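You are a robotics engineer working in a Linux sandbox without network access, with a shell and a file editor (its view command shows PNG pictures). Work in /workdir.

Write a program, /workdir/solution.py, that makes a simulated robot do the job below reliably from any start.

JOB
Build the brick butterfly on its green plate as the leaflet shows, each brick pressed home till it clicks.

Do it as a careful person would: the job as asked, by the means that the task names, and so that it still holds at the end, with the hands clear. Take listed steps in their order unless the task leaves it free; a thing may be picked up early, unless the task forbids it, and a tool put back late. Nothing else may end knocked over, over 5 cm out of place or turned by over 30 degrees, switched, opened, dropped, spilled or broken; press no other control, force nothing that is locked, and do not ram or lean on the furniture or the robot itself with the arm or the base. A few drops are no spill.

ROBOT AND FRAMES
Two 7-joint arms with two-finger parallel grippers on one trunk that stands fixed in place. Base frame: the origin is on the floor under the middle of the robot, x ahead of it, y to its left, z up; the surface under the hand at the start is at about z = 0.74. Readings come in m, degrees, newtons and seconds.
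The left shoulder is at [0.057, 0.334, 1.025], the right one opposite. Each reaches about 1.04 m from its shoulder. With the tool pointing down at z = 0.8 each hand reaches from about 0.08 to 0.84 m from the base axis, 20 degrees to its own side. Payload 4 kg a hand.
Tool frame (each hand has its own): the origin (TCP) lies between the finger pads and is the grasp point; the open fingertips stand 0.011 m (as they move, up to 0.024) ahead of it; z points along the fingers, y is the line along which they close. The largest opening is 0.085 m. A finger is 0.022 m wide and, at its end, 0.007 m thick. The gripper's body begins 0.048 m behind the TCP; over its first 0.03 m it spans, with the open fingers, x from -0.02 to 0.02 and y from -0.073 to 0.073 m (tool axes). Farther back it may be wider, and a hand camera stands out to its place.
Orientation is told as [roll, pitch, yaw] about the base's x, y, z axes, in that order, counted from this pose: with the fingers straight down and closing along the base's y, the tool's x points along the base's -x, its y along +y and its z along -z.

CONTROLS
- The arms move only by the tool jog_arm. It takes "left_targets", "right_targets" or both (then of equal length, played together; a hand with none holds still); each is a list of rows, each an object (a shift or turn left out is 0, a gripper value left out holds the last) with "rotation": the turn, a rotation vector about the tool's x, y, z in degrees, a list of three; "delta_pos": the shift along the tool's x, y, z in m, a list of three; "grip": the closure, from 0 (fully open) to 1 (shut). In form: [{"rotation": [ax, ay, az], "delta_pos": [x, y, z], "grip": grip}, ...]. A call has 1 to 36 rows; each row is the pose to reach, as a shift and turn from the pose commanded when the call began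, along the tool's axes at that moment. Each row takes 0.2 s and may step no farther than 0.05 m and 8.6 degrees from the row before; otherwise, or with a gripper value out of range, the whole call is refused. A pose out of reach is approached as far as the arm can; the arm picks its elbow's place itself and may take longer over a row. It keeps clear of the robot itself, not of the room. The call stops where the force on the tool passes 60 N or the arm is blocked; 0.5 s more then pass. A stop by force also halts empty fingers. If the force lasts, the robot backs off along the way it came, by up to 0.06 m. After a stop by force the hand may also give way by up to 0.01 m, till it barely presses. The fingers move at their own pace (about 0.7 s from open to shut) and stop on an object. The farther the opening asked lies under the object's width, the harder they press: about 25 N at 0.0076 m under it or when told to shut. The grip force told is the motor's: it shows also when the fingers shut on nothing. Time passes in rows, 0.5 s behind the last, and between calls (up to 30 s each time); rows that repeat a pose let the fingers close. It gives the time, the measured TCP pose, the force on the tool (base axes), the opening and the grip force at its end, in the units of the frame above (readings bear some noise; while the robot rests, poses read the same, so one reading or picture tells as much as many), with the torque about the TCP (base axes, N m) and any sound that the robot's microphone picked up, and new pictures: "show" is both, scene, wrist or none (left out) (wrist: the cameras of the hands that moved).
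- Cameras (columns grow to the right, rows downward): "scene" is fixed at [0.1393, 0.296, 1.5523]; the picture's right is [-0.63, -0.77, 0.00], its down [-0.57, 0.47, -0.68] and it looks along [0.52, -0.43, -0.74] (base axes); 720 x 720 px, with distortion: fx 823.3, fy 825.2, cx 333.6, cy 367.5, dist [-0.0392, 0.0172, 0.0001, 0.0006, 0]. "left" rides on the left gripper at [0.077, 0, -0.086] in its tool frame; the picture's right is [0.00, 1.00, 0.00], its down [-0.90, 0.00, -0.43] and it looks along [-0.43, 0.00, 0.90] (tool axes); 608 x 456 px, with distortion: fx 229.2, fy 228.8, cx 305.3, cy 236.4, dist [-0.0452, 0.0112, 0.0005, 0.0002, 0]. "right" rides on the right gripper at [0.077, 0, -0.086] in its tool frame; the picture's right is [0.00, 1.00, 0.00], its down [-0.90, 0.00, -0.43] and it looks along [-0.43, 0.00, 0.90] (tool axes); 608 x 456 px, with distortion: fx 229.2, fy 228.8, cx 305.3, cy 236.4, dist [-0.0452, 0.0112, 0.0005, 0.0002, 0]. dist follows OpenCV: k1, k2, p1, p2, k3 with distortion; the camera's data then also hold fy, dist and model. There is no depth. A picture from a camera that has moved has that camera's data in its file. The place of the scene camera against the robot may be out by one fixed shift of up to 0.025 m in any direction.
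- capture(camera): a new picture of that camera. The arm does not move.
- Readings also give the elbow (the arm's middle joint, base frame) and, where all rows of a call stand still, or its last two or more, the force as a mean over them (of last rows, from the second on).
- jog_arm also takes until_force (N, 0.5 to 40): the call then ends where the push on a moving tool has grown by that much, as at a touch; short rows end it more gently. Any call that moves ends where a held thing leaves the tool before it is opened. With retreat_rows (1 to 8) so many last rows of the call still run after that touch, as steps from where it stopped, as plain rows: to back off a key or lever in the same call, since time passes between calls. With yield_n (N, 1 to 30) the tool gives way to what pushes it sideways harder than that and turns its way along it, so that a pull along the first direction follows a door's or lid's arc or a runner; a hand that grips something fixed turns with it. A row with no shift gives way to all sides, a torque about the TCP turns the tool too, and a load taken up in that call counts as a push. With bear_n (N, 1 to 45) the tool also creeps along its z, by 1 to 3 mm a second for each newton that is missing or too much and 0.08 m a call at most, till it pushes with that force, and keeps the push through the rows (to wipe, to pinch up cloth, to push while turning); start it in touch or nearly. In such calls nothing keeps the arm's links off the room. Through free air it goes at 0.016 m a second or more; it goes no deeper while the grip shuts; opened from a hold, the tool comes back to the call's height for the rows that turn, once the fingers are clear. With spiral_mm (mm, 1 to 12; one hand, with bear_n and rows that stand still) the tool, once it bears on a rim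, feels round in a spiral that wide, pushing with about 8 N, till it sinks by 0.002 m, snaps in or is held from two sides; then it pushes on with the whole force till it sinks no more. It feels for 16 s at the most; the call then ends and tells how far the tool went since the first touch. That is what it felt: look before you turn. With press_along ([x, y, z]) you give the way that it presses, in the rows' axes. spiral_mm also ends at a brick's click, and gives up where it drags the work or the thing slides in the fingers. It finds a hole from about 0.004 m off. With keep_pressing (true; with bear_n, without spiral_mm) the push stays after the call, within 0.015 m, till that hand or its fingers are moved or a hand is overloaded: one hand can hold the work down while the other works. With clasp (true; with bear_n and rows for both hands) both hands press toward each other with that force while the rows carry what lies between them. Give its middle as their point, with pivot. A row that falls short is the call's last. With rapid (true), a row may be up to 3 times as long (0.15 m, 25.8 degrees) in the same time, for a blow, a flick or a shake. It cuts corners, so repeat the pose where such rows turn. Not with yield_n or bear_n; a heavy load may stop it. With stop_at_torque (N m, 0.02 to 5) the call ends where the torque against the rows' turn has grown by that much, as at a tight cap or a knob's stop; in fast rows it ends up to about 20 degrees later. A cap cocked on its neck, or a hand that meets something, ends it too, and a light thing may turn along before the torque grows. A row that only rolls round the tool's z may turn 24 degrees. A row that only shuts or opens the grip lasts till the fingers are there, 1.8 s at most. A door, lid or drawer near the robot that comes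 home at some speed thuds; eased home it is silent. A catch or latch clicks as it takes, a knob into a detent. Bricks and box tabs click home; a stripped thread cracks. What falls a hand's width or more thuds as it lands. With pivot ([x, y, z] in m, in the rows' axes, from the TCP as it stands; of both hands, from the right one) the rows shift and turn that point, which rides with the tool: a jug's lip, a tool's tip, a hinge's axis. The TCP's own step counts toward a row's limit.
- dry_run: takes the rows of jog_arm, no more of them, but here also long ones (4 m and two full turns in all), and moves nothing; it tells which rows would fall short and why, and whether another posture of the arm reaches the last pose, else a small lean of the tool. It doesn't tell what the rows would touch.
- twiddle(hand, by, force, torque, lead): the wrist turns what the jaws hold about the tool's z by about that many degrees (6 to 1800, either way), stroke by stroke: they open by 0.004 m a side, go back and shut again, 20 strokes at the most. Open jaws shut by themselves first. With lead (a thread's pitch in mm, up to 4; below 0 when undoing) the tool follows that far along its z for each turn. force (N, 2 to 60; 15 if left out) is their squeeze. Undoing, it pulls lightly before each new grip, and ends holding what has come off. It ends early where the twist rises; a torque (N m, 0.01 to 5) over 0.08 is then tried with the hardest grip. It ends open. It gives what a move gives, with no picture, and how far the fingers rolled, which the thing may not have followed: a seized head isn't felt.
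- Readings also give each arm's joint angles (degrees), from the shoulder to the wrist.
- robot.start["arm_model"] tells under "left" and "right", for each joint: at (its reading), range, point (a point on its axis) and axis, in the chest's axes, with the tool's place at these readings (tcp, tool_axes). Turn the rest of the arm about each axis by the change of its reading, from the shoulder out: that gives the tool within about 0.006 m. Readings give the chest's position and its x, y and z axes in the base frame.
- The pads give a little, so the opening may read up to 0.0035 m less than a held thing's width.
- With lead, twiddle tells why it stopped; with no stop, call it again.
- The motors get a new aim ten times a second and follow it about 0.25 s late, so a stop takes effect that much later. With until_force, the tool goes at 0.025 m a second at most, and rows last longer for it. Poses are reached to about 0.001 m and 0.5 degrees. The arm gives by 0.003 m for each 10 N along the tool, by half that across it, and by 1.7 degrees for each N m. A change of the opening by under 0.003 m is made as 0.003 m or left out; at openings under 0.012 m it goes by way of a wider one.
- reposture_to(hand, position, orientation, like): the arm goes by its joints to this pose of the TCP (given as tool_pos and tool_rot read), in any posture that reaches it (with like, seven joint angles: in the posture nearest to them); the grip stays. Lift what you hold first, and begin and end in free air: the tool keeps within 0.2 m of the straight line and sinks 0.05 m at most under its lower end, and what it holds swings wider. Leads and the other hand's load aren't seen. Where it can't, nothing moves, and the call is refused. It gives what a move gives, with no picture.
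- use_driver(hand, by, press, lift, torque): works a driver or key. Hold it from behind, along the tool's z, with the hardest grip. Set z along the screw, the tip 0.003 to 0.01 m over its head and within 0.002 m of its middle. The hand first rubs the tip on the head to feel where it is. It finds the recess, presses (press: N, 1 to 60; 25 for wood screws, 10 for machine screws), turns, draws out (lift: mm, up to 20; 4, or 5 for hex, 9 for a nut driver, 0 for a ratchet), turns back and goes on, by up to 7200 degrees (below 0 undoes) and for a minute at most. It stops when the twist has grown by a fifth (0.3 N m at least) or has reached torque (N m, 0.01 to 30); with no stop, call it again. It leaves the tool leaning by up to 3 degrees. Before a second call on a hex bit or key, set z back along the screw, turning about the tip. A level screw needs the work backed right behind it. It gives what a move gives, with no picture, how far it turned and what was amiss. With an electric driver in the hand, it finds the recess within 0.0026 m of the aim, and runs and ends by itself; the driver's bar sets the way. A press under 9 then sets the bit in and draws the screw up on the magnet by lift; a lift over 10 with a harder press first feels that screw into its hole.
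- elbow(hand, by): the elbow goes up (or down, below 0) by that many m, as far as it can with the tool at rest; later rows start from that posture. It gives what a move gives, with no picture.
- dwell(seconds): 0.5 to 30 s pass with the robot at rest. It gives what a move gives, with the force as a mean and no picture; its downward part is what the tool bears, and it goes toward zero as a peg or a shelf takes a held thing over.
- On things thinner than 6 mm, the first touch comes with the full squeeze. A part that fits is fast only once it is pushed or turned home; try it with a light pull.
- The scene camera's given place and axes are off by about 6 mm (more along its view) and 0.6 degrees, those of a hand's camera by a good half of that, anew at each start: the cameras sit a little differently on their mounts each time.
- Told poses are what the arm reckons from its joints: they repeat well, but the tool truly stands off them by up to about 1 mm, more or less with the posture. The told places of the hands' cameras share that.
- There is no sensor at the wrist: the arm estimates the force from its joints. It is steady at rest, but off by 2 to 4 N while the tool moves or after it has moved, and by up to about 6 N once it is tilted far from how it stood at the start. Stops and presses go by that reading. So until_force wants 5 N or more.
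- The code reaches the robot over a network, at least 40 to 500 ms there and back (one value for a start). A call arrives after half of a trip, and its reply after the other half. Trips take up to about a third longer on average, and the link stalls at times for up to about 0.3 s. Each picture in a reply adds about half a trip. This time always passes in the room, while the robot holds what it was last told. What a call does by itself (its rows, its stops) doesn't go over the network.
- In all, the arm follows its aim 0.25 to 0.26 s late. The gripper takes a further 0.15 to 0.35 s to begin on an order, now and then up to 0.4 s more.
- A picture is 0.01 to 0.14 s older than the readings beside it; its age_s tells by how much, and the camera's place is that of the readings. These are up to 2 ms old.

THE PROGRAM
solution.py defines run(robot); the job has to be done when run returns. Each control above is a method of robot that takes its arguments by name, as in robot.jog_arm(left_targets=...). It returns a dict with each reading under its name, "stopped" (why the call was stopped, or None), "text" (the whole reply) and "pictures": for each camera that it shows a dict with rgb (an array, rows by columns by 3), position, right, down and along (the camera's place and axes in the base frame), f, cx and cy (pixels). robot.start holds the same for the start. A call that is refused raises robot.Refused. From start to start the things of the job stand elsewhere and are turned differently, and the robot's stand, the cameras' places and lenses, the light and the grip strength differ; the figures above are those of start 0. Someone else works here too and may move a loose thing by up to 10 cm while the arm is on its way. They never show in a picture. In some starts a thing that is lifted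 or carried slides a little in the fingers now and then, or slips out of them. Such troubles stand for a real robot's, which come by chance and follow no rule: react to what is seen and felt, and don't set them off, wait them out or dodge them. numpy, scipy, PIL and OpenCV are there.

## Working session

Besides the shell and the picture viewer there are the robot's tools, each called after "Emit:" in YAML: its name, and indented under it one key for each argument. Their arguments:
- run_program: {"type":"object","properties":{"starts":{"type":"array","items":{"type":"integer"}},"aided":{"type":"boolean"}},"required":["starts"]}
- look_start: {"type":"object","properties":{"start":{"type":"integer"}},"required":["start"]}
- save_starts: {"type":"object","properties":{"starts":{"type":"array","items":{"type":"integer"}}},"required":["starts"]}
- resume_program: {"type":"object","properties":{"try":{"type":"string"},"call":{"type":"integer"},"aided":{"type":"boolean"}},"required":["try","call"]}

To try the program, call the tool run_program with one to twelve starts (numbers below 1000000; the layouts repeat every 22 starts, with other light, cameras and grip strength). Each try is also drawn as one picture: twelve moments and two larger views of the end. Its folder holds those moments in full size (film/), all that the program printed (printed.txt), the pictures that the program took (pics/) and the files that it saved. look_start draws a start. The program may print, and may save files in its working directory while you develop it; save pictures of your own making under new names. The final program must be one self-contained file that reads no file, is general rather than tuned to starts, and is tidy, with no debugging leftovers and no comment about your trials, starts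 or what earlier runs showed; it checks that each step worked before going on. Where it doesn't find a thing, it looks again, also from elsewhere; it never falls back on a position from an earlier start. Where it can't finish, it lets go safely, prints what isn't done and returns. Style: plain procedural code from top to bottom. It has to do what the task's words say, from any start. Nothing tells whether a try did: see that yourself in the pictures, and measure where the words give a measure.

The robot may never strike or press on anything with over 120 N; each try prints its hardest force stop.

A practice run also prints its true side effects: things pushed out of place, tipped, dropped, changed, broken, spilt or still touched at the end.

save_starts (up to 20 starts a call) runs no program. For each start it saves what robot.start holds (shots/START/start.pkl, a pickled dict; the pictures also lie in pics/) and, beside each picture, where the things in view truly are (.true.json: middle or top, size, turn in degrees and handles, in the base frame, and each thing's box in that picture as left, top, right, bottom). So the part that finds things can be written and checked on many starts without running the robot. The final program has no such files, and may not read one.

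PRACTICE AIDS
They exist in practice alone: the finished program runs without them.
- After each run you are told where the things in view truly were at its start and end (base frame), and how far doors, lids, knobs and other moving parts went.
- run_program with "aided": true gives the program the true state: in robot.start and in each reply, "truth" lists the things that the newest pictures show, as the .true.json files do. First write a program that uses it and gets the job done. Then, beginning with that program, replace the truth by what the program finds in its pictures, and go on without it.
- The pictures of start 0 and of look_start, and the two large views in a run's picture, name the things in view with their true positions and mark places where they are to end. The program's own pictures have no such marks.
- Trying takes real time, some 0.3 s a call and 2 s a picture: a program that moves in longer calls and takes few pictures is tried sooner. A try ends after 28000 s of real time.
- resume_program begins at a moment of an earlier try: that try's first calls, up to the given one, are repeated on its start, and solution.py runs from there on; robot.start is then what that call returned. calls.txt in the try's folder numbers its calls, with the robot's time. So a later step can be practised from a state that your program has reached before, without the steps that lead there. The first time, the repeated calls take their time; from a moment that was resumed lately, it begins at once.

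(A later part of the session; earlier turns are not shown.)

View /workdir/v/L0.png

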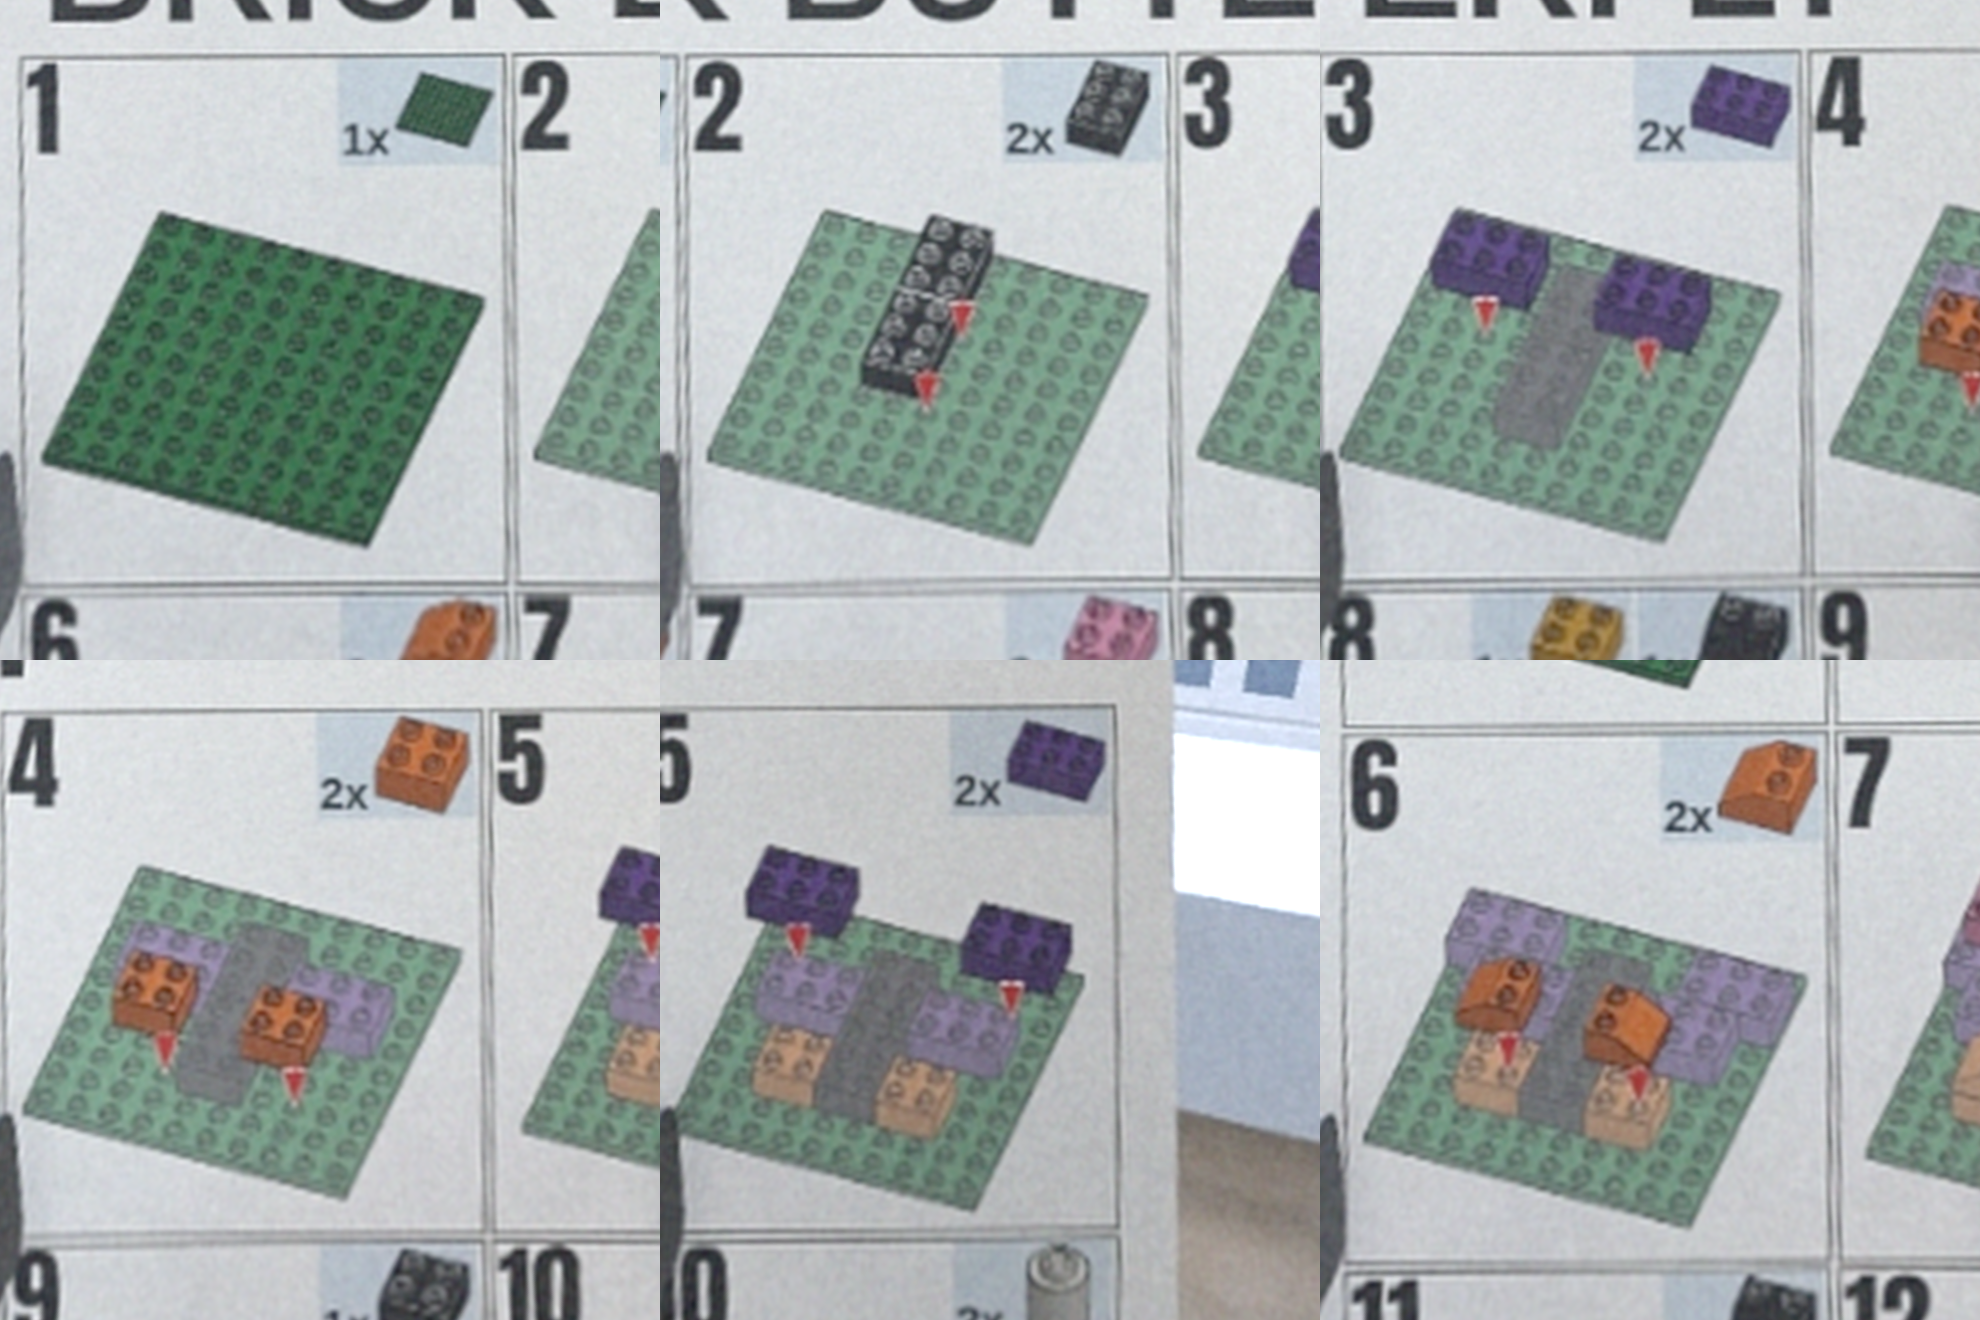

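View /workdir/v/L1.png

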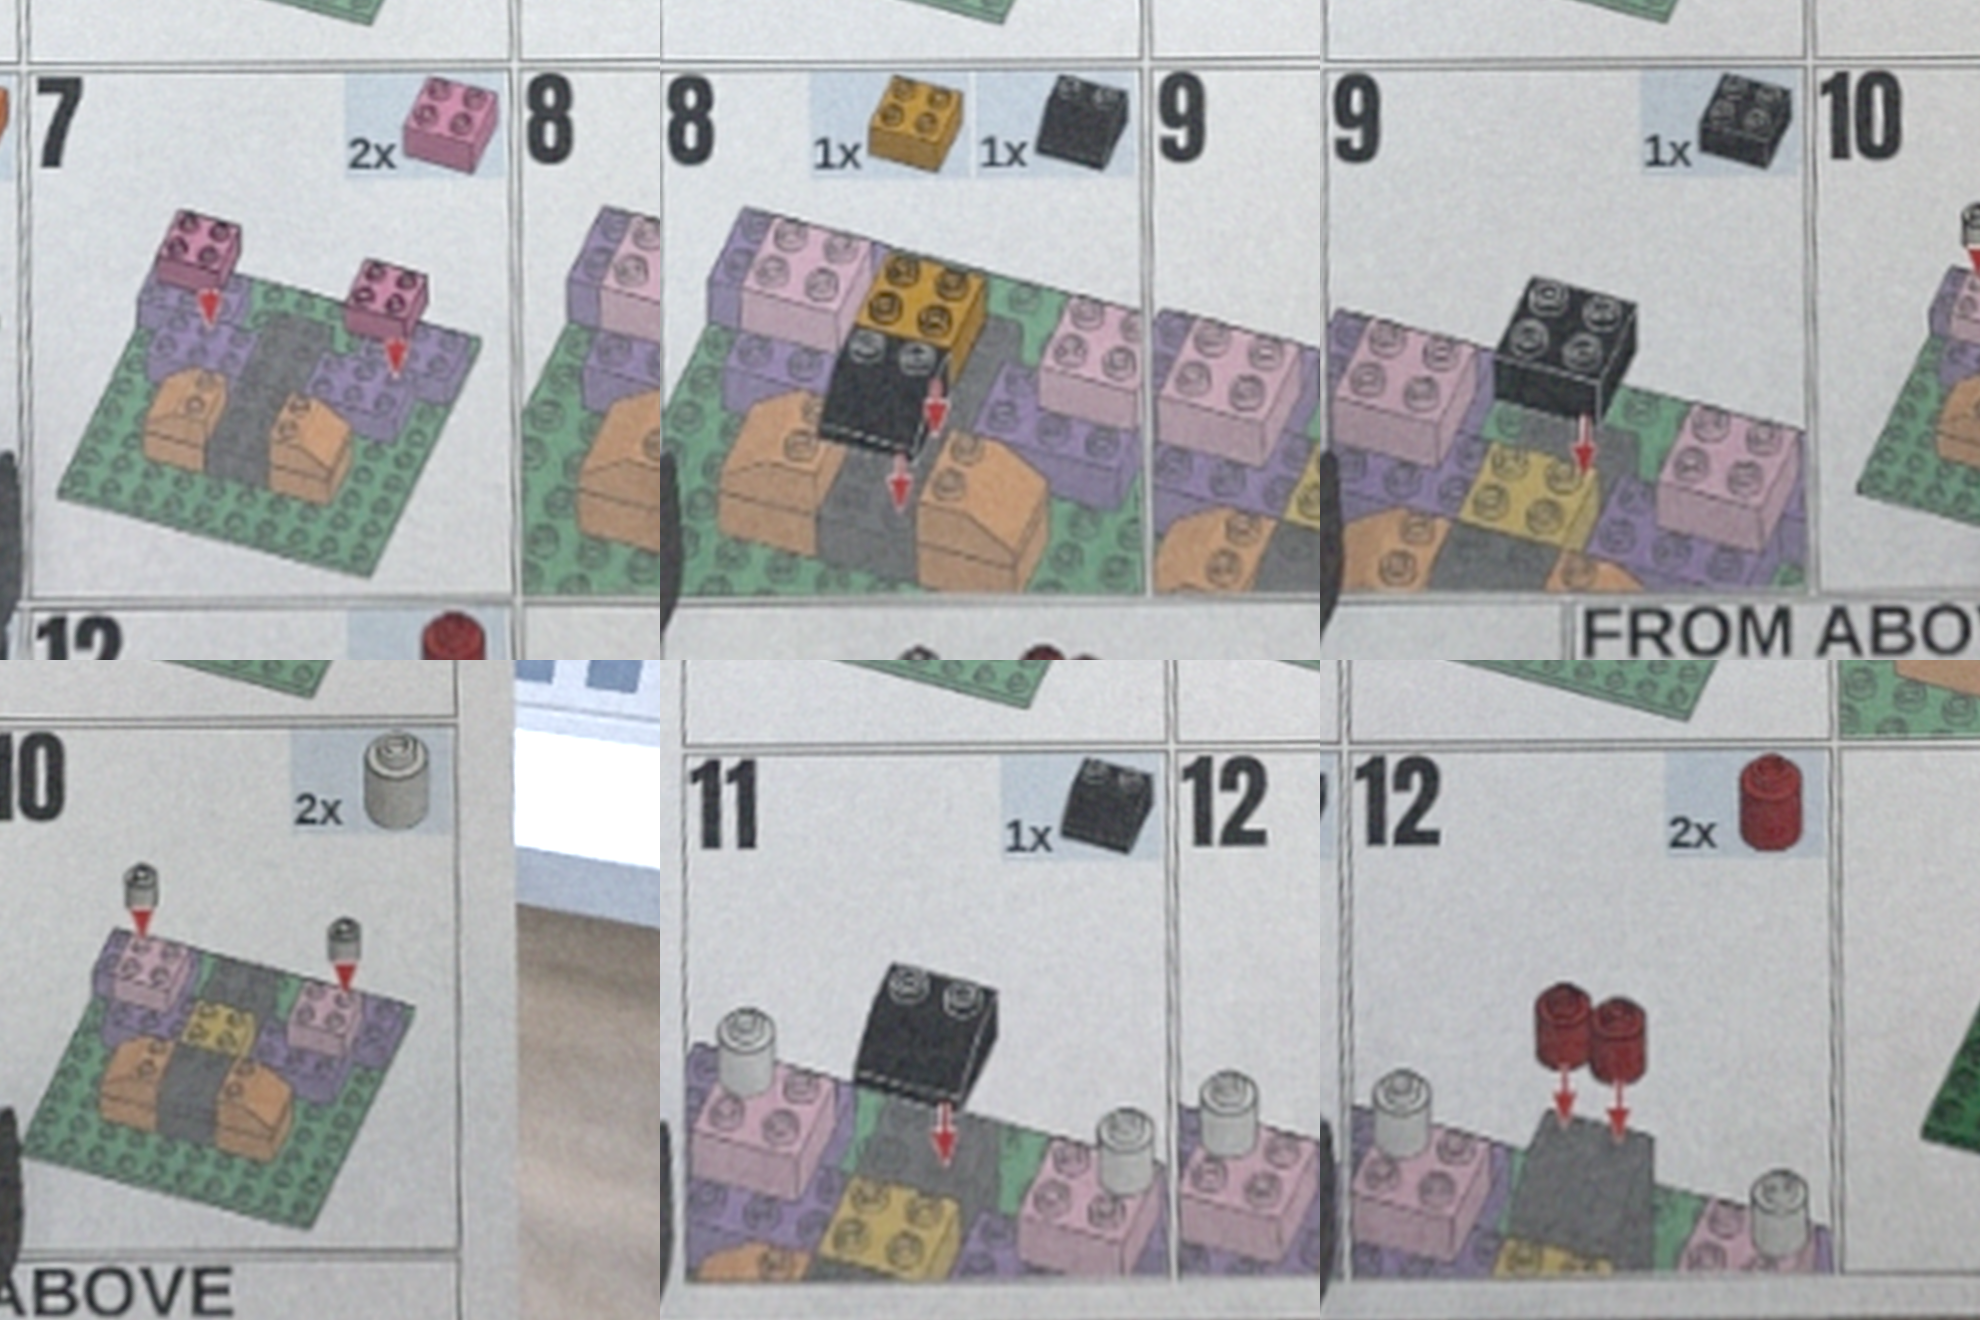

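View /workdir/v/L2.png

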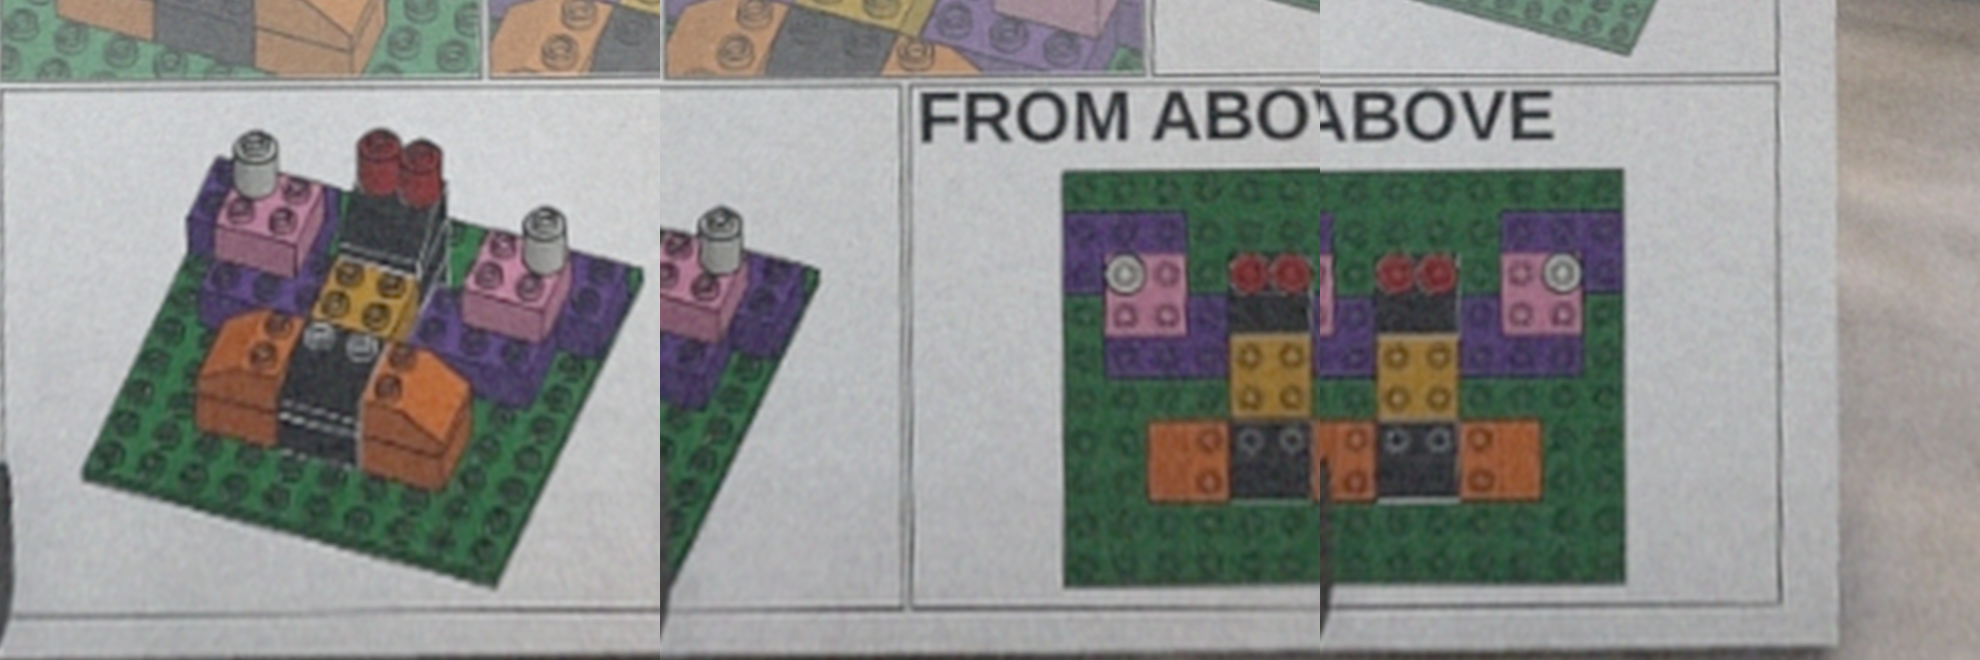

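```bash
cd /workdir; python dev/build.py
```

```text
1818 lines
```

Emit:
run_program:
  starts: [111,112,113,114,115,116,117,118,119,120,121,122]

```text
start 111: the program ran to its end; ended at 1316 s after 635 calls; force stops 0; side effects: none; picture: runs/036_start111/film.png
truly, at the start (base frame, m): green base plate middle [0.711, -0.193, 0.745], turned 87.0 degrees; black two-by-three brick middle [0.718, 0.258, 0.752], turned 165.0 degrees; black two-by-three brick middle [0.524, -0.116, 0.752], turned -127.0 degrees; purple two-by-three brick middle [0.735, -0.002, 0.752], turned -121.0 degrees; purple two-by-three brick middle [0.652, 0.239, 0.752], turned -85.0 degrees; orange two-by-two brick middle [0.534, -0.288, 0.752], turned -23.0 degrees; orange two-by-two brick middle [0.567, -0.533, 0.752], turned -22.0 degrees; purple two-by-three brick middle [0.652, -0.514, 0.752], turned -163.0 degrees; purple two-by-three brick middle [0.815, 0.051, 0.752], turned -71.0 degrees; orange two-by-two sloped brick middle [0.789, -0.321, 0.752], turned -178.0 degrees; orange two-by-two sloped brick middle [0.718, -0.071, 0.752], turned 145.0 degrees; pink two-by-two brick middle [0.705, -0.374, 0.752], turned -30.0 degrees; pink two-by-two brick middle [0.828, 0.125, 0.752], turned 58.0 degrees; black two-by-two sloped brick middle [0.688, -0.584, 0.752], turned -89.0 degrees; yellow two-by-two brick middle [0.625, -0.442, 0.752], turned 87.0 degrees; black two-by-two brick middle [0.54, -0.18, 0.752], turned -173.0 degrees
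truly, at the end (base frame, m): green base plate middle [0.672, -0.213, 0.745], turned 85.0 degrees; black two-by-three brick middle [0.648, -0.211, 0.758], turned 175.0 degrees; black two-by-three brick middle [0.696, -0.215, 0.758], turned 175.0 degrees; purple two-by-three brick middle [0.685, -0.254, 0.758], turned -95.0 degrees; purple two-by-three brick middle [0.725, -0.161, 0.758], turned -95.0 degrees; orange two-by-two brick middle [0.643, -0.178, 0.758], turned 85.0 degrees; orange two-by-two brick middle [0.637, -0.242, 0.758], turned 85.0 degrees; purple two-by-three brick middle [0.692, -0.174, 0.758], turned -95.0 degrees; orange two-by-two sloped brick middle [0.643, -0.178, 0.777], turned 85.0 degrees; orange two-by-two sloped brick middle [0.637, -0.242, 0.777], turned -95.0 degrees; pink two-by-two brick middle [0.708, -0.168, 0.777], turned -5.0 degrees; pink two-by-two brick middle [0.7, -0.263, 0.777], turned 85.0 degrees; black two-by-two sloped brick middle [0.704, -0.216, 0.797], turned 175.0 degrees; yellow two-by-two brick middle [0.672, -0.213, 0.777], turned 85.0 degrees; black two-by-two brick middle [0.704, -0.216, 0.777], turned 175.0 degrees; white round brick middle [0.707, -0.272, 0.797], turned 58.0 degrees
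The butterfly is built.

start 112: the program ran to its end; ended at 1285 s after 630 calls; force stops 0; side effects: none; picture: runs/036_start112/film.png
truly, at the start (base frame, m): green base plate middle [0.702, -0.218, 0.745], turned 88.0 degrees; black two-by-three brick middle [0.684, 0.296, 0.752], turned -11.0 degrees; black two-by-three brick middle [0.593, -0.343, 0.752], turned -172.0 degrees; purple two-by-three brick middle [0.631, -0.081, 0.752], turned 115.0 degrees; purple two-by-three brick middle [0.826, 0.133, 0.752], turned 176.0 degrees; orange two-by-two brick middle [0.535, -0.298, 0.752], turned -179.0 degrees; orange two-by-two brick middle [0.699, -0.468, 0.752], turned -57.0 degrees; purple two-by-three brick middle [0.792, -0.466, 0.752], turned -93.0 degrees; purple two-by-three brick middle [0.622, 0.008, 0.752], turned -129.0 degrees; orange two-by-two sloped brick middle [0.57, -0.239, 0.752], turned 129.0 degrees; orange two-by-two sloped brick middle [0.519, 0.288, 0.752], turned 105.0 degrees; pink two-by-two brick middle [0.549, -0.416, 0.752], turned -111.0 degrees; pink two-by-two brick middle [0.55, -0.138, 0.752], turned 113.0 degrees; black two-by-two sloped brick middle [0.609, -0.503, 0.752], turned 175.0 degrees; yellow two-by-two brick middle [0.845, -0.333, 0.752], turned 65.0 degrees; black two-by-two brick middle [0.836, -0.135, 0.752], turned 57.0 degrees
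truly, at the end (base frame, m): green base plate middle [0.676, -0.219, 0.745], turned 87.0 degrees; black two-by-three brick middle [0.652, -0.217, 0.758], turned -3.0 degrees; purple two-by-three brick middle [0.694, -0.18, 0.758], turned -93.0 degrees; orange two-by-two brick middle [0.645, -0.185, 0.758], turned -93.0 degrees; orange two-by-two brick middle [0.642, -0.249, 0.758], turned 87.0 degrees; purple two-by-three brick middle [0.727, -0.165, 0.758], turned -93.0 degrees; pink two-by-two brick middle [0.71, -0.172, 0.777], turned -93.0 degrees; black two-by-two brick middle [0.708, -0.22, 0.777], turned -3.0 degrees; white round brick middle [0.719, -0.165, 0.797], turned -105.0 degrees; black two-by-two sloped brick middle [0.708, -0.22, 0.797], turned 177.0 degrees; red round brick middle [0.715, -0.229, 0.816], turned 31.0 degrees
The butterfly is built.

start 113: the program ran to its end; ended at 1377 s after 732 calls; force stops 0; side effects: none; picture: runs/036_start113/film.png
truly, at the start (base frame, m): green base plate middle [0.703, -0.27, 0.745], turned -86.0 degrees; black two-by-three brick middle [0.751, 0.077, 0.752], turned -114.0 degrees; black two-by-three brick middle [0.565, -0.22, 0.752], turned 148.0 degrees; purple two-by-three brick middle [0.682, 0.006, 0.752], turned 156.0 degrees; purple two-by-three brick middle [0.657, 0.073, 0.752], turned -103.0 degrees; orange two-by-two brick middle [0.744, -0.613, 0.752], turned 53.0 degrees; orange two-by-two brick middle [0.649, -0.609, 0.752], turned 105.0 degrees; purple two-by-three brick middle [0.568, -0.496, 0.752], turned -155.0 degrees; purple two-by-three brick middle [0.542, -0.03, 0.752], turned -126.0 degrees; orange two-by-two sloped brick middle [0.61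, -0.432, 0.752], turned 89.0 degrees; orange two-by-two sloped brick middle [0.711, 0.221, 0.752], turned -134.0 degrees; pink two-by-two brick middle [0.587, -0.594, 0.752], turned -50.0 degrees; pink two-by-two brick middle [0.661, -0.05, 0.752], turned 92.0 degrees; black two-by-two sloped brick middle [0.558, -0.338, 0.752], turned -17.0 degrees; yellow two-by-two brick middle [0.678, -0.545, 0.752], turned 51.0 degrees; black two-by-two brick middle [0.632, 0.176, 0.752], turned -162.0 degrees
truly, at the end (base frame, m): green base plate middle [0.705, -0.272, 0.745], turned -86.0 degrees; black two-by-three brick middle [0.681, -0.273, 0.758], turned -176.0 degrees; black two-by-three brick middle [0.729, -0.27, 0.758], turned -176.0 degrees; purple two-by-three brick middle [0.749, -0.213, 0.758], turned 94.0 degrees; purple two-by-three brick middle [0.757, -0.324, 0.758], turned -86.0 degrees; orange two-by-two brick middle [0.676, -0.306, 0.758], turned -86.0 degrees; orange two-by-two brick middle [0.671, -0.242, 0.758], turned -176.0 degrees; purple two-by-three brick middle [0.724, -0.311, 0.758], turned 94.0 degrees; purple two-by-three brick middle [0.719, -0.231, 0.758], turned -86.0 degrees; orange two-by-two sloped brick middle [0.671, -0.242, 0.777], turned 94.0 degrees; orange two-by-two sloped brick middle [0.676, -0.306, 0.777], turned -86.0 degrees; pink two-by-two brick middle [0.734, -0.222, 0.777], turned 4.0 degrees; pink two-by-two brick middle [0.741, -0.318, 0.777], turned 94.0 degrees; black two-by-two sloped brick middle [0.673, -0.274, 0.777], turned -176.0 degrees; yellow two-by-two brick middle [0.705, -0.272, 0.777], turned 94.0 degrees; black two-by-two brick middle [0.737, -0.27, 0.777], turned -176.0 degrees
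The butterfly is built.

start 114: the program ran to its end; ended at 1259 s after 660 calls; force stops 0; side effects: none; picture: runs/036_start114/film.png
truly, at the start (base frame, m): green base plate middle [0.747, -0.302, 0.745], turned -35.0 degrees; black two-by-three brick middle [0.614, 0.045, 0.752], turned -18.0 degrees; black two-by-three brick middle [0.596, -0.257, 0.752], turned -3.0 degrees; purple two-by-three brick middle [0.58, 0.127, 0.752], turned 63.0 degrees; purple two-by-three brick middle [0.801, 0.119, 0.752], turned -117.0 degrees; orange two-by-two brick middle [0.716, -0.506, 0.752], turned 157.0 degrees; orange two-by-two brick middle [0.558, -0.31, 0.752], turned -9.0 degrees; purple two-by-three brick middle [0.571, -0.467, 0.752], turned -54.0 degrees; purple two-by-three brick middle [0.801, -0.118, 0.752], turned -128.0 degrees; orange two-by-two sloped brick middle [0.561, -0.382, 0.752], turned -121.0 degrees; orange two-by-two sloped brick middle [0.547, -0.186, 0.752], turned -87.0 degrees; pink two-by-two brick middle [0.562, -0.639, 0.752], turned 5.0 degrees; pink two-by-two brick middle [0.585, 0.202, 0.752], turned 109.0 degrees; black two-by-two sloped brick middle [0.637, -0.503, 0.752], turned 12.0 degrees; yellow two-by-two brick middle [0.79, -0.478, 0.752], turned -81.0 degrees; black two-by-two brick middle [0.727, -0.096, 0.752], turned 41.0 degrees
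truly, at the end (base frame, m): green base plate middle [0.666, -0.373, 0.745], turned -34.0 degrees; black two-by-three brick middle [0.647, -0.36, 0.758], turned -34.0 degrees; purple two-by-three brick middle [0.675, -0.447, 0.758], turned -124.0 degrees; orange two-by-two brick middle [0.622, -0.382, 0.758], turned -124.0 degrees; orange two-by-two brick middle [0.658, -0.329, 0.758], turned 56.0 degrees; purple two-by-three brick middle [0.702, -0.349, 0.758], turned 56.0 degrees; purple two-by-three brick middle [0.738, -0.353, 0.758], turned -124.0 degrees; orange two-by-two sloped brick middle [0.658, -0.329, 0.777], turned 56.0 degrees; orange two-by-two sloped brick middle [0.622, -0.382, 0.777], turned -124.0 degrees; pink two-by-two brick middle [0.72, -0.351, 0.777], turned -34.0 degrees; pink two-by-two brick middle [0.666, -0.431, 0.777], turned 56.0 degrees; black two-by-two sloped brick middle [0.64, -0.355, 0.777], turned 146.0 degrees; yellow two-by-two brick middle [0.666, -0.373, 0.777], turned -124.0 degrees; black two-by-two brick middle [0.693, -0.391, 0.777], turned -34.0 degrees; white round brick middle [0.731, -0.349, 0.797], turned 146.0 degrees; white round brick middle [0.669, -0.442, 0.797], turned -135.0 degrees
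The butterfly is built.

start 115: the program ran to its end; ended at 1215 s after 601 calls; force stops 0; side effects: none; picture: runs/036_start115/film.png
truly, at the start (base frame, m): green base plate middle [0.759, -0.181, 0.745], turned 171.0 degrees; black two-by-three brick middle [0.706, 0.036, 0.752], turned -180.0 degrees; black two-by-three brick middle [0.832, -0.425, 0.752], turned 88.0 degrees; purple two-by-three brick middle [0.671, 0.178, 0.752], turned -79.0 degrees; purple two-by-three brick middle [0.737, 0.277, 0.752], turned -127.0 degrees; orange two-by-two brick middle [0.659, -0.673, 0.752], turned 109.0 degrees; orange two-by-two brick middle [0.788, -0.354, 0.752], turned -133.0 degrees; purple two-by-three brick middle [0.721, -0.583, 0.752], turned 97.0 degrees; purple two-by-three brick middle [0.561, 0.049, 0.752], turned 54.0 degrees; orange two-by-two sloped brick middle [0.64, -0.486, 0.752], turned -171.0 degrees; orange two-by-two sloped brick middle [0.686, -0.034, 0.752], turned 58.0 degrees; pink two-by-two brick middle [0.603, -0.327, 0.752], turned 90.0 degrees; pink two-by-two brick middle [0.609, 0.144, 0.752], turned -81.0 degrees; black two-by-two sloped brick middle [0.554, -0.227, 0.752], turned -177.0 degrees; yellow two-by-two brick middle [0.58, -0.165, 0.752], turned 113.0 degrees; black two-by-two brick middle [0.807, 0.079, 0.752], turned 35.0 degrees
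truly, at the end (base frame, m): green base plate middle [0.67, -0.221, 0.745], turned 172.0 degrees; black two-by-three brick middle [0.646, -0.218, 0.758], turned 172.0 degrees; purple two-by-three brick middle [0.725, -0.172, 0.758], turned -98.0 degrees; orange two-by-two brick middle [0.643, -0.185, 0.758], turned 172.0 degrees; orange two-by-two brick middle [0.634, -0.248, 0.758], turned -98.0 degrees; purple two-by-three brick middle [0.681, -0.263, 0.758], turned -98.0 degrees; purple two-by-three brick middle [0.691, -0.184, 0.758], turned 82.0 degrees; orange two-by-two sloped brick middle [0.643, -0.185, 0.777], turned 82.0 degrees; orange two-by-two sloped brick middle [0.634, -0.248, 0.777], turned -98.0 degrees; pink two-by-two brick middle [0.708, -0.178, 0.777], turned -8.0 degrees; pink two-by-two brick middle [0.695, -0.273, 0.777], turned 172.0 degrees; black two-by-two sloped brick middle [0.638, -0.217, 0.777], turned 172.0 degrees; yellow two-by-two brick middle [0.67, -0.221, 0.778], turned 82.0 degrees; black two-by-two brick middle [0.702, -0.225, 0.777], turned -8.0 degrees; white round brick middle [0.717, -0.171, 0.797], turned -21.0 degrees; white round brick middle [0.702, -0.282, 0.797], turned -132.0 degrees
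The butterfly is built.

start 116: the program ran to its end; ended at 1434 s after 746 calls; force stops 0; side effects: none; picture: runs/036_start116/film.png
truly, at the start (base frame, m): green base plate middle [0.787, -0.267, 0.745], turned -23.0 degrees; black two-by-three brick middle [0.701, 0.09, 0.752], turned 136.0 degrees; black two-by-three brick middle [0.612, -0.326, 0.752], turned -81.0 degrees; purple two-by-three brick middle [0.607, 0.116, 0.752], turned -45.0 degrees; purple two-by-three brick middle [0.767, 0.17, 0.752], turned 135.0 degrees; orange two-by-two brick middle [0.597, -0.451, 0.752], turned 22.0 degrees; orange two-by-two brick middle [0.749, -0.422, 0.752], turned 90.0 degrees; purple two-by-three brick middle [0.6, -0.673, 0.752], turned 62.0 degrees; purple two-by-three brick middle [0.637, -0.177, 0.752], turned -60.0 degrees; orange two-by-two sloped brick middle [0.561, -0.125, 0.752], turned 162.0 degrees; orange two-by-two sloped brick middle [0.661, 0.235, 0.752], turned 110.0 degrees; pink two-by-two brick middle [0.788, -0.575, 0.752], turned -4.0 degrees; pink two-by-two brick middle [0.55, 0.039, 0.752], turned -6.0 degrees; black two-by-two sloped brick middle [0.648, -0.584, 0.752], turned 22.0 degrees; yellow two-by-two brick middle [0.749, -0.489, 0.752], turned 72.0 degrees; black two-by-two brick middle [0.576, 0.232, 0.752], turned 126.0 degrees
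truly, at the end (base frame, m): green base plate middle [0.678, -0.264, 0.745], turned -24.0 degrees; black two-by-three brick middle [0.656, -0.255, 0.758], turned 156.0 degrees; purple two-by-three brick middle [0.744, -0.232, 0.758], turned -114.0 degrees; purple two-by-three brick middle [0.699, -0.335, 0.758], turned 66.0 degrees; orange two-by-two brick middle [0.661, -0.222, 0.758], turned 67.0 degrees; orange two-by-two brick middle [0.635, -0.281, 0.758], turned 156.0 degrees; purple two-by-three brick middle [0.708, -0.234, 0.758], turned 66.0 degrees; purple two-by-three brick middle [0.676, -0.307, 0.758], turned 66.0 degrees; orange two-by-two sloped brick middle [0.661, -0.222, 0.777], turned 67.0 degrees; orange two-by-two sloped brick middle [0.635, -0.281, 0.777], turned -114.0 degrees; pink two-by-two brick middle [0.688, -0.321, 0.777], turned -24.0 degrees; pink two-by-two brick middle [0.726, -0.233, 0.777], turned -24.0 degrees; black two-by-two sloped brick middle [0.707, -0.277, 0.797], turned 156.0 degrees; yellow two-by-two brick middle [0.678, -0.264, 0.777], turned 66.0 degrees; black two-by-two brick middle [0.707, -0.277, 0.777], turned 66.0 degrees; white round brick middle [0.737, -0.229, 0.797], turned -130.0 degrees
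The butterfly is built.

start 117: the program ran to its end; ended at 1327 s after 652 calls; force stops 0; side effects: none; picture: runs/036_start117/film.png
truly, at the start (base frame, m): green base plate middle [0.761, -0.176, 0.745], turned 86.0 degrees; black two-by-three brick middle [0.62, -0.106, 0.752], turned 159.0 degrees; black two-by-three brick middle [0.803, -0.404, 0.752], turned 100.0 degrees; purple two-by-three brick middle [0.846, 0.11, 0.752], turned -137.0 degrees; purple two-by-three brick middle [0.571, 0.028, 0.752], turned -103.0 degrees; orange two-by-two brick middle [0.658, -0.661, 0.752], turned 160.0 degrees; orange two-by-two brick middle [0.574, -0.601, 0.752], turned 20.0 degrees; purple two-by-three brick middle [0.675, -0.496, 0.752], turned -114.0 degrees; purple two-by-three brick middle [0.663, 0.089, 0.752], turned -31.0 degrees; orange two-by-two sloped brick middle [0.542, -0.231, 0.752], turned -41.0 degrees; orange two-by-two sloped brick middle [0.677, 0.246, 0.752], turned 32.0 degrees; pink two-by-two brick middle [0.611, -0.288, 0.752], turned 141.0 degrees; pink two-by-two brick middle [0.601, -0.223, 0.752], turned 127.0 degrees; black two-by-two sloped brick middle [0.543, -0.294, 0.752], turned -164.0 degrees; yellow two-by-two brick middle [0.605, -0.345, 0.752], turned -84.0 degrees; black two-by-two brick middle [0.574, 0.114, 0.752], turned -134.0 degrees
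truly, at the end (base frame, m): green base plate middle [0.672, -0.213, 0.745], turned 87.0 degrees; black two-by-three brick middle [0.696, -0.214, 0.758], turned 177.0 degrees; black two-by-three brick middle [0.648, -0.212, 0.758], turned 177.0 degrees; purple two-by-three brick middle [0.717, -0.271, 0.758], turned -93.0 degrees; purple two-by-three brick middle [0.69, -0.174, 0.758], turned -93.0 degrees; orange two-by-two brick middle [0.638, -0.243, 0.758], turned -93.0 degrees; orange two-by-two brick middle [0.642, -0.179, 0.758], turned 177.0 degrees; purple two-by-three brick middle [0.686, -0.254, 0.758], turned -93.0 degrees; purple two-by-three brick middle [0.723, -0.159, 0.758], turned -93.0 degrees; orange two-by-two sloped brick middle [0.642, -0.179, 0.777], turned 87.0 degrees; orange two-by-two sloped brick middle [0.638, -0.243, 0.777], turned -93.0 degrees; pink two-by-two brick middle [0.701, -0.262, 0.777], turned 87.0 degrees; pink two-by-two brick middle [0.706, -0.167, 0.777], turned 87.0 degrees; black two-by-two sloped brick middle [0.64, -0.211, 0.777], turned 177.0 degrees; yellow two-by-two brick middle [0.672, -0.213, 0.777], turned -93.0 degrees; black two-by-two brick middle [0.704, -0.214, 0.777], turned 177.0 degrees
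The butterfly is built.

start 118: the program ran to its end; ended at 1269 s after 672 calls; force stops 0; side effects: none; picture: runs/036_start118/film.png
truly, at the start (base frame, m): green base plate middle [0.743, -0.171, 0.745], turned 8.0 degrees; black two-by-three brick middle [0.641, 0.07, 0.752], turned -1.0 degrees; black two-by-three brick middle [0.73, -0.413, 0.752], turned -17.0 degrees; purple two-by-three brick middle [0.578, -0.079, 0.752], turned -56.0 degrees; purple two-by-three brick middle [0.746, 0.166, 0.752], turned -92.0 degrees; orange two-by-two brick middle [0.571, -0.313, 0.752], turned 2.0 degrees; orange two-by-two brick middle [0.669, -0.474, 0.752], turned 143.0 degrees; purple two-by-three brick middle [0.577, -0.383, 0.752], turned -94.0 degrees; purple two-by-three brick middle [0.543, 0.188, 0.752], turned 38.0 degrees; orange two-by-two sloped brick middle [0.687, -0.61, 0.752], turned -70.0 degrees; orange two-by-two sloped brick middle [0.537, 0.063, 0.752], turned -99.0 degrees; pink two-by-two brick middle [0.566, -0.468, 0.752], turned -124.0 degrees; pink two-by-two brick middle [0.739, -0.044, 0.752], turned 2.0 degrees; black two-by-two sloped brick middle [0.591, -0.53, 0.752], turned 30.0 degrees; yellow two-by-two brick middle [0.553, -0.223, 0.752], turned -128.0 degrees; black two-by-two brick middle [0.879, 0.019, 0.752], turned 174.0 degrees
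truly, at the end (base frame, m): green base plate middle [0.686, -0.209, 0.745], turned 9.0 degrees; black two-by-three brick middle [0.662, -0.213, 0.758], turned 9.0 degrees; purple two-by-three brick middle [0.708, -0.246, 0.758], turned -81.0 degrees; purple two-by-three brick middle [0.742, -0.257, 0.758], turned -81.0 degrees; orange two-by-two brick middle [0.65, -0.182, 0.758], turned 99.0 degrees; purple two-by-three brick middle [0.696, -0.167, 0.758], turned 99.0 degrees; purple two-by-three brick middle [0.725, -0.146, 0.758], turned 99.0 degrees; orange two-by-two sloped brick middle [0.66, -0.246, 0.777], turned -81.0 degrees; orange two-by-two sloped brick middle [0.65, -0.182, 0.777], turned 99.0 degrees; pink two-by-two brick middle [0.71, -0.157, 0.777], turned -81.0 degrees; pink two-by-two brick middle [0.725, -0.252, 0.777], turned 9.0 degrees; black two-by-two sloped brick middle [0.655, -0.214, 0.777], turned -171.0 degrees; yellow two-by-two brick middle [0.686, -0.209, 0.777], turned -171.0 degrees; black two-by-two brick middle [0.718, -0.204, 0.777], turned -81.0 degrees; white round brick middle [0.717, -0.147, 0.797], turned 23.0 degrees; white round brick middle [0.734, -0.258, 0.797], turned 82.0 degrees
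The butterfly is built.

start 119: the program ran to its end; ended at 1268 s after 676 calls; force stops 0; side effects: none; picture: runs/036_start119/film.png
truly, at the start (base frame, m): green base plate middle [0.747, -0.193, 0.745], turned 94.0 degrees; black two-by-three brick middle [0.78, 0.254, 0.752], turned 23.0 degrees; black two-by-three brick middle [0.6, -0.432, 0.752], turned -16.0 degrees; purple two-by-three brick middle [0.56, -0.191, 0.752], turned -179.0 degrees; purple two-by-three brick middle [0.843, 0.146, 0.752], turned 148.0 degrees; orange two-by-two brick middle [0.814, -0.366, 0.752], turned -50.0 degrees; orange two-by-two brick middle [0.729, -0.605, 0.752], turned -114.0 degrees; purple two-by-three brick middle [0.598, -0.5, 0.752], turned 19.0 degrees; purple two-by-three brick middle [0.714, 0.171, 0.752], turned -107.0 degrees; orange two-by-two sloped brick middle [0.584, -0.251, 0.752], turned 65.0 degrees; orange two-by-two sloped brick middle [0.742, 0.088, 0.752], turned 164.0 degrees; pink two-by-two brick middle [0.724, -0.378, 0.752], turned -117.0 degrees; pink two-by-two brick middle [0.587, 0.177, 0.752], turned 172.0 degrees; black two-by-two sloped brick middle [0.698, -0.437, 0.752], turned 170.0 degrees; yellow two-by-two brick middle [0.573, -0.575, 0.752], turned 82.0 degrees; black two-by-two brick middle [0.583, 0.096, 0.752], turned 85.0 degrees
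truly, at the end (base frame, m): green base plate middle [0.691, -0.251, 0.745], turned 95.0 degrees; black two-by-three brick middle [0.667, -0.253, 0.758], turned 5.0 degrees; purple two-by-three brick middle [0.704, -0.21, 0.758], turned -85.0 degrees; purple two-by-three brick middle [0.743, -0.303, 0.758], turned 95.0 degrees; orange two-by-two brick middle [0.656, -0.222, 0.758], turned 5.0 degrees; purple two-by-three brick middle [0.71, -0.29, 0.758], turned -85.0 degrees; purple two-by-three brick middle [0.734, -0.192, 0.758], turned -85.0 degrees; orange two-by-two sloped brick middle [0.656, -0.222, 0.777], turned 95.0 degrees; orange two-by-two sloped brick middle [0.661, -0.286, 0.777], turned -85.0 degrees; pink two-by-two brick middle [0.719, -0.201, 0.777], turned -85.0 degrees; pink two-by-two brick middle [0.727, -0.297, 0.777], turned 95.0 degrees; black two-by-two sloped brick middle [0.659, -0.254, 0.777], turned -175.0 degrees; yellow two-by-two brick middle [0.691, -0.251, 0.777], turned 95.0 degrees; black two-by-two brick middle [0.723, -0.249, 0.777], turned 95.0 degrees; white round brick middle [0.726, -0.192, 0.797], turned -22.0 degrees; white round brick middle [0.735, -0.304, 0.797], turned -113.0 degrees
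The butterfly is built.

start 120: the program ran to its end; ended at 1226 s after 624 calls; force stops 0; side effects: none; picture: runs/036_start120/film.png
truly, at the start (base frame, m): green base plate middle [0.743, -0.084, 0.745], turned -106.0 degrees; black two-by-three brick middle [0.855, 0.069, 0.752], turned 24.0 degrees; black two-by-three brick middle [0.619, -0.271, 0.752], turned -95.0 degrees; purple two-by-three brick middle [0.556, 0.101, 0.752], turned 71.0 degrees; purple two-by-three brick middle [0.847, 0.208, 0.752], turned -15.0 degrees; orange two-by-two brick middle [0.68, -0.552, 0.752], turned -142.0 degrees; orange two-by-two brick middle [0.877, -0.269, 0.752], turned 0.0 degrees; purple two-by-three brick middle [0.774, -0.425, 0.752], turned 11.0 degrees; purple two-by-three brick middle [0.709, 0.094, 0.752], turned 68.0 degrees; orange two-by-two sloped brick middle [0.605, -0.072, 0.752], turned 175.0 degrees; orange two-by-two sloped brick middle [0.756, 0.302, 0.752], turned -71.0 degrees; pink two-by-two brick middle [0.682, -0.49, 0.752], turned -45.0 degrees; pink two-by-two brick middle [0.575, 0.194, 0.752], turned 80.0 degrees; black two-by-two sloped brick middle [0.522, -0.316, 0.752], turned 169.0 degrees; yellow two-by-two brick middle [0.711, -0.281, 0.752], turned -87.0 degrees; black two-by-two brick middle [0.655, 0.311, 0.752], turned 126.0 degrees
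truly, at the end (base frame, m): green base plate middle [0.613, -0.084, 0.745], turned -104.0 degrees; black two-by-three brick middle [0.59, -0.078, 0.758], turned -14.0 degrees; black two-by-three brick middle [0.636, -0.089, 0.758], turned 166.0 degrees; purple two-by-three brick middle [0.638, -0.049, 0.758], turned 76.0 degrees; purple two-by-three brick middle [0.646, -0.149, 0.758], turned -104.0 degrees; orange two-by-two brick middle [0.59, -0.045, 0.758], turned -104.0 degrees; orange two-by-two brick middle [0.574, -0.107, 0.758], turned 76.0 degrees; purple two-by-three brick middle [0.619, -0.126, 0.758], turned 76.0 degrees; purple two-by-three brick middle [0.673, -0.041, 0.758], turned 76.0 degrees; orange two-by-two sloped brick middle [0.59, -0.045, 0.777], turned 76.0 degrees; orange two-by-two sloped brick middle [0.574, -0.107, 0.777], turned -104.0 degrees; pink two-by-two brick middle [0.656, -0.045, 0.777], turned -14.0 degrees; pink two-by-two brick middle [0.633, -0.138, 0.777], turned -14.0 degrees; black two-by-two sloped brick middle [0.582, -0.076, 0.777], turned 166.0 degrees; yellow two-by-two brick middle [0.613, -0.084, 0.777], turned -104.0 degrees; black two-by-two brick middle [0.644, -0.091, 0.777], turned 76.0 degrees
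The butterfly is built.

start 121: the program ran to its end; ended at 1363 s after 692 calls; force stops 0; side effects: none; picture: runs/036_start121/film.png
truly, at the start (base frame, m): green base plate middle [0.703, -0.21, 0.745], turned 91.0 degrees; black two-by-three brick middle [0.566, -0.323, 0.752], turned 163.0 degrees; black two-by-three brick middle [0.771, -0.613, 0.752], turned 149.0 degrees; purple two-by-three brick middle [0.783, -0.075, 0.752], turned -108.0 degrees; purple two-by-three brick middle [0.558, -0.093, 0.752], turned 174.0 degrees; orange two-by-two brick middle [0.548, -0.453, 0.752], turned 115.0 degrees; orange two-by-two brick middle [0.638, -0.333, 0.752], turned -155.0 degrees; purple two-by-three brick middle [0.856, -0.414, 0.752], turned 48.0 degrees; purple two-by-three brick middle [0.724, 0.004, 0.752], turned 105.0 degrees; orange two-by-two sloped brick middle [0.699, -0.425, 0.752], turned -66.0 degrees; orange two-by-two sloped brick middle [0.595, 0.054, 0.752], turned 117.0 degrees; pink two-by-two brick middle [0.696, -0.341, 0.752], turned 156.0 degrees; pink two-by-two brick middle [0.615, 0.292, 0.752], turned 88.0 degrees; black two-by-two sloped brick middle [0.66, -0.509, 0.752], turned -105.0 degrees; yellow two-by-two brick middle [0.762, -0.354, 0.752], turned 52.0 degrees; black two-by-two brick middle [0.685, 0.231, 0.752], turned -99.0 degrees
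truly, at the end (base frame, m): green base plate middle [0.679, -0.21, 0.745], turned 90.0 degrees; black two-by-three brick middle [0.655, -0.21, 0.758], turned -180.0 degrees; purple two-by-three brick middle [0.727, -0.154, 0.758], turned -90.0 degrees; purple two-by-three brick middle [0.695, -0.17, 0.758], turned -90.0 degrees; orange two-by-two brick middle [0.647, -0.242, 0.758], turned -90.0 degrees; orange two-by-two brick middle [0.647, -0.178, 0.758], turned -90.0 degrees; purple two-by-three brick middle [0.727, -0.266, 0.758], turned 90.0 degrees; purple two-by-three brick middle [0.695, -0.25, 0.758], turned -90.0 degrees; orange two-by-two sloped brick middle [0.647, -0.178, 0.777], turned 90.0 degrees; orange two-by-two sloped brick middle [0.647, -0.242, 0.777], turned -90.0 degrees; pink two-by-two brick middle [0.711, -0.162, 0.777], turned -180.0 degrees; pink two-by-two brick middle [0.711, -0.258, 0.777], turned 0.0 degrees; black two-by-two sloped brick middle [0.647, -0.21, 0.777], turned -180.0 degrees; yellow two-by-two brick middle [0.679, -0.21, 0.777], turned 0.0 degrees; black two-by-two brick middle [0.711, -0.21, 0.777], turned -180.0 degrees; white round brick middle [0.719, -0.266, 0.797], turned 94.0 degrees
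The butterfly is built.

start 122: the program ran to its end; ended at 1287 s after 658 calls; force stops 0; side effects: none; picture: runs/036_start122/film.png
truly, at the start (base frame, m): green base plate middle [0.701, -0.341, 0.745], turned -168.0 degrees; black two-by-three brick middle [0.784, -0.103, 0.752], turned -110.0 degrees; black two-by-three brick middle [0.811, -0.62, 0.752], turned 53.0 degrees; purple two-by-three brick middle [0.55, -0.062, 0.752], turned -31.0 degrees; purple two-by-three brick middle [0.709, -0.05, 0.752], turned -27.0 degrees; orange two-by-two brick middle [0.893, -0.48, 0.752], turned -132.0 degrees; orange two-by-two brick middle [0.55, -0.321, 0.752], turned -131.0 degrees; purple two-by-three brick middle [0.59, -0.491, 0.752], turned -7.0 degrees; purple two-by-three brick middle [0.549, 0.027, 0.752], turned 80.0 degrees; orange two-by-two sloped brick middle [0.693, -0.48, 0.752], turned 63.0 degrees; orange two-by-two sloped brick middle [0.737, -0.177, 0.752], turned 109.0 degrees; pink two-by-two brick middle [0.702, -0.555, 0.752], turned -107.0 degrees; pink two-by-two brick middle [0.784, 0.066, 0.752], turned 34.0 degrees; black two-by-two sloped brick middle [0.578, -0.683, 0.752], turned -179.0 degrees; yellow two-by-two brick middle [0.536, -0.417, 0.752], turned 99.0 degrees; black two-by-two brick middle [0.687, 0.042, 0.752], turned -122.0 degrees
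truly, at the end (base frame, m): green base plate middle [0.681, -0.341, 0.745], turned -167.0 degrees; black two-by-three brick middle [0.705, -0.336, 0.758], turned 13.0 degrees; black two-by-three brick middle [0.658, -0.346, 0.758], turned -167.0 degrees; purple two-by-three brick middle [0.741, -0.385, 0.758], turned -77.0 degrees; purple two-by-three brick middle [0.716, -0.276, 0.758], turned -77.0 degrees; orange two-by-two brick middle [0.657, -0.379, 0.758], turned -168.0 degrees; orange two-by-two brick middle [0.643, -0.317, 0.758], turned -167.0 degrees; purple two-by-three brick middle [0.688, -0.298, 0.758], turned -77.0 degrees; purple two-by-three brick middle [0.706, -0.376, 0.758], turned -77.0 degrees; orange two-by-two sloped brick middle [0.643, -0.317, 0.777], turned 103.0 degrees; orange two-by-two sloped brick middle [0.657, -0.379, 0.777], turned -78.0 degrees; pink two-by-two brick middle [0.702, -0.287, 0.777], turned -77.0 degrees; pink two-by-two brick middle [0.723, -0.381, 0.777], turned 13.0 degrees; black two-by-two sloped brick middle [0.713, -0.334, 0.797], turned -167.0 degrees; yellow two-by-two brick middle [0.681, -0.341, 0.777], turned 103.0 degrees; black two-by-two brick middle [0.713, -0.334, 0.777], turned -167.0 degrees
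The butterfly is built.
```

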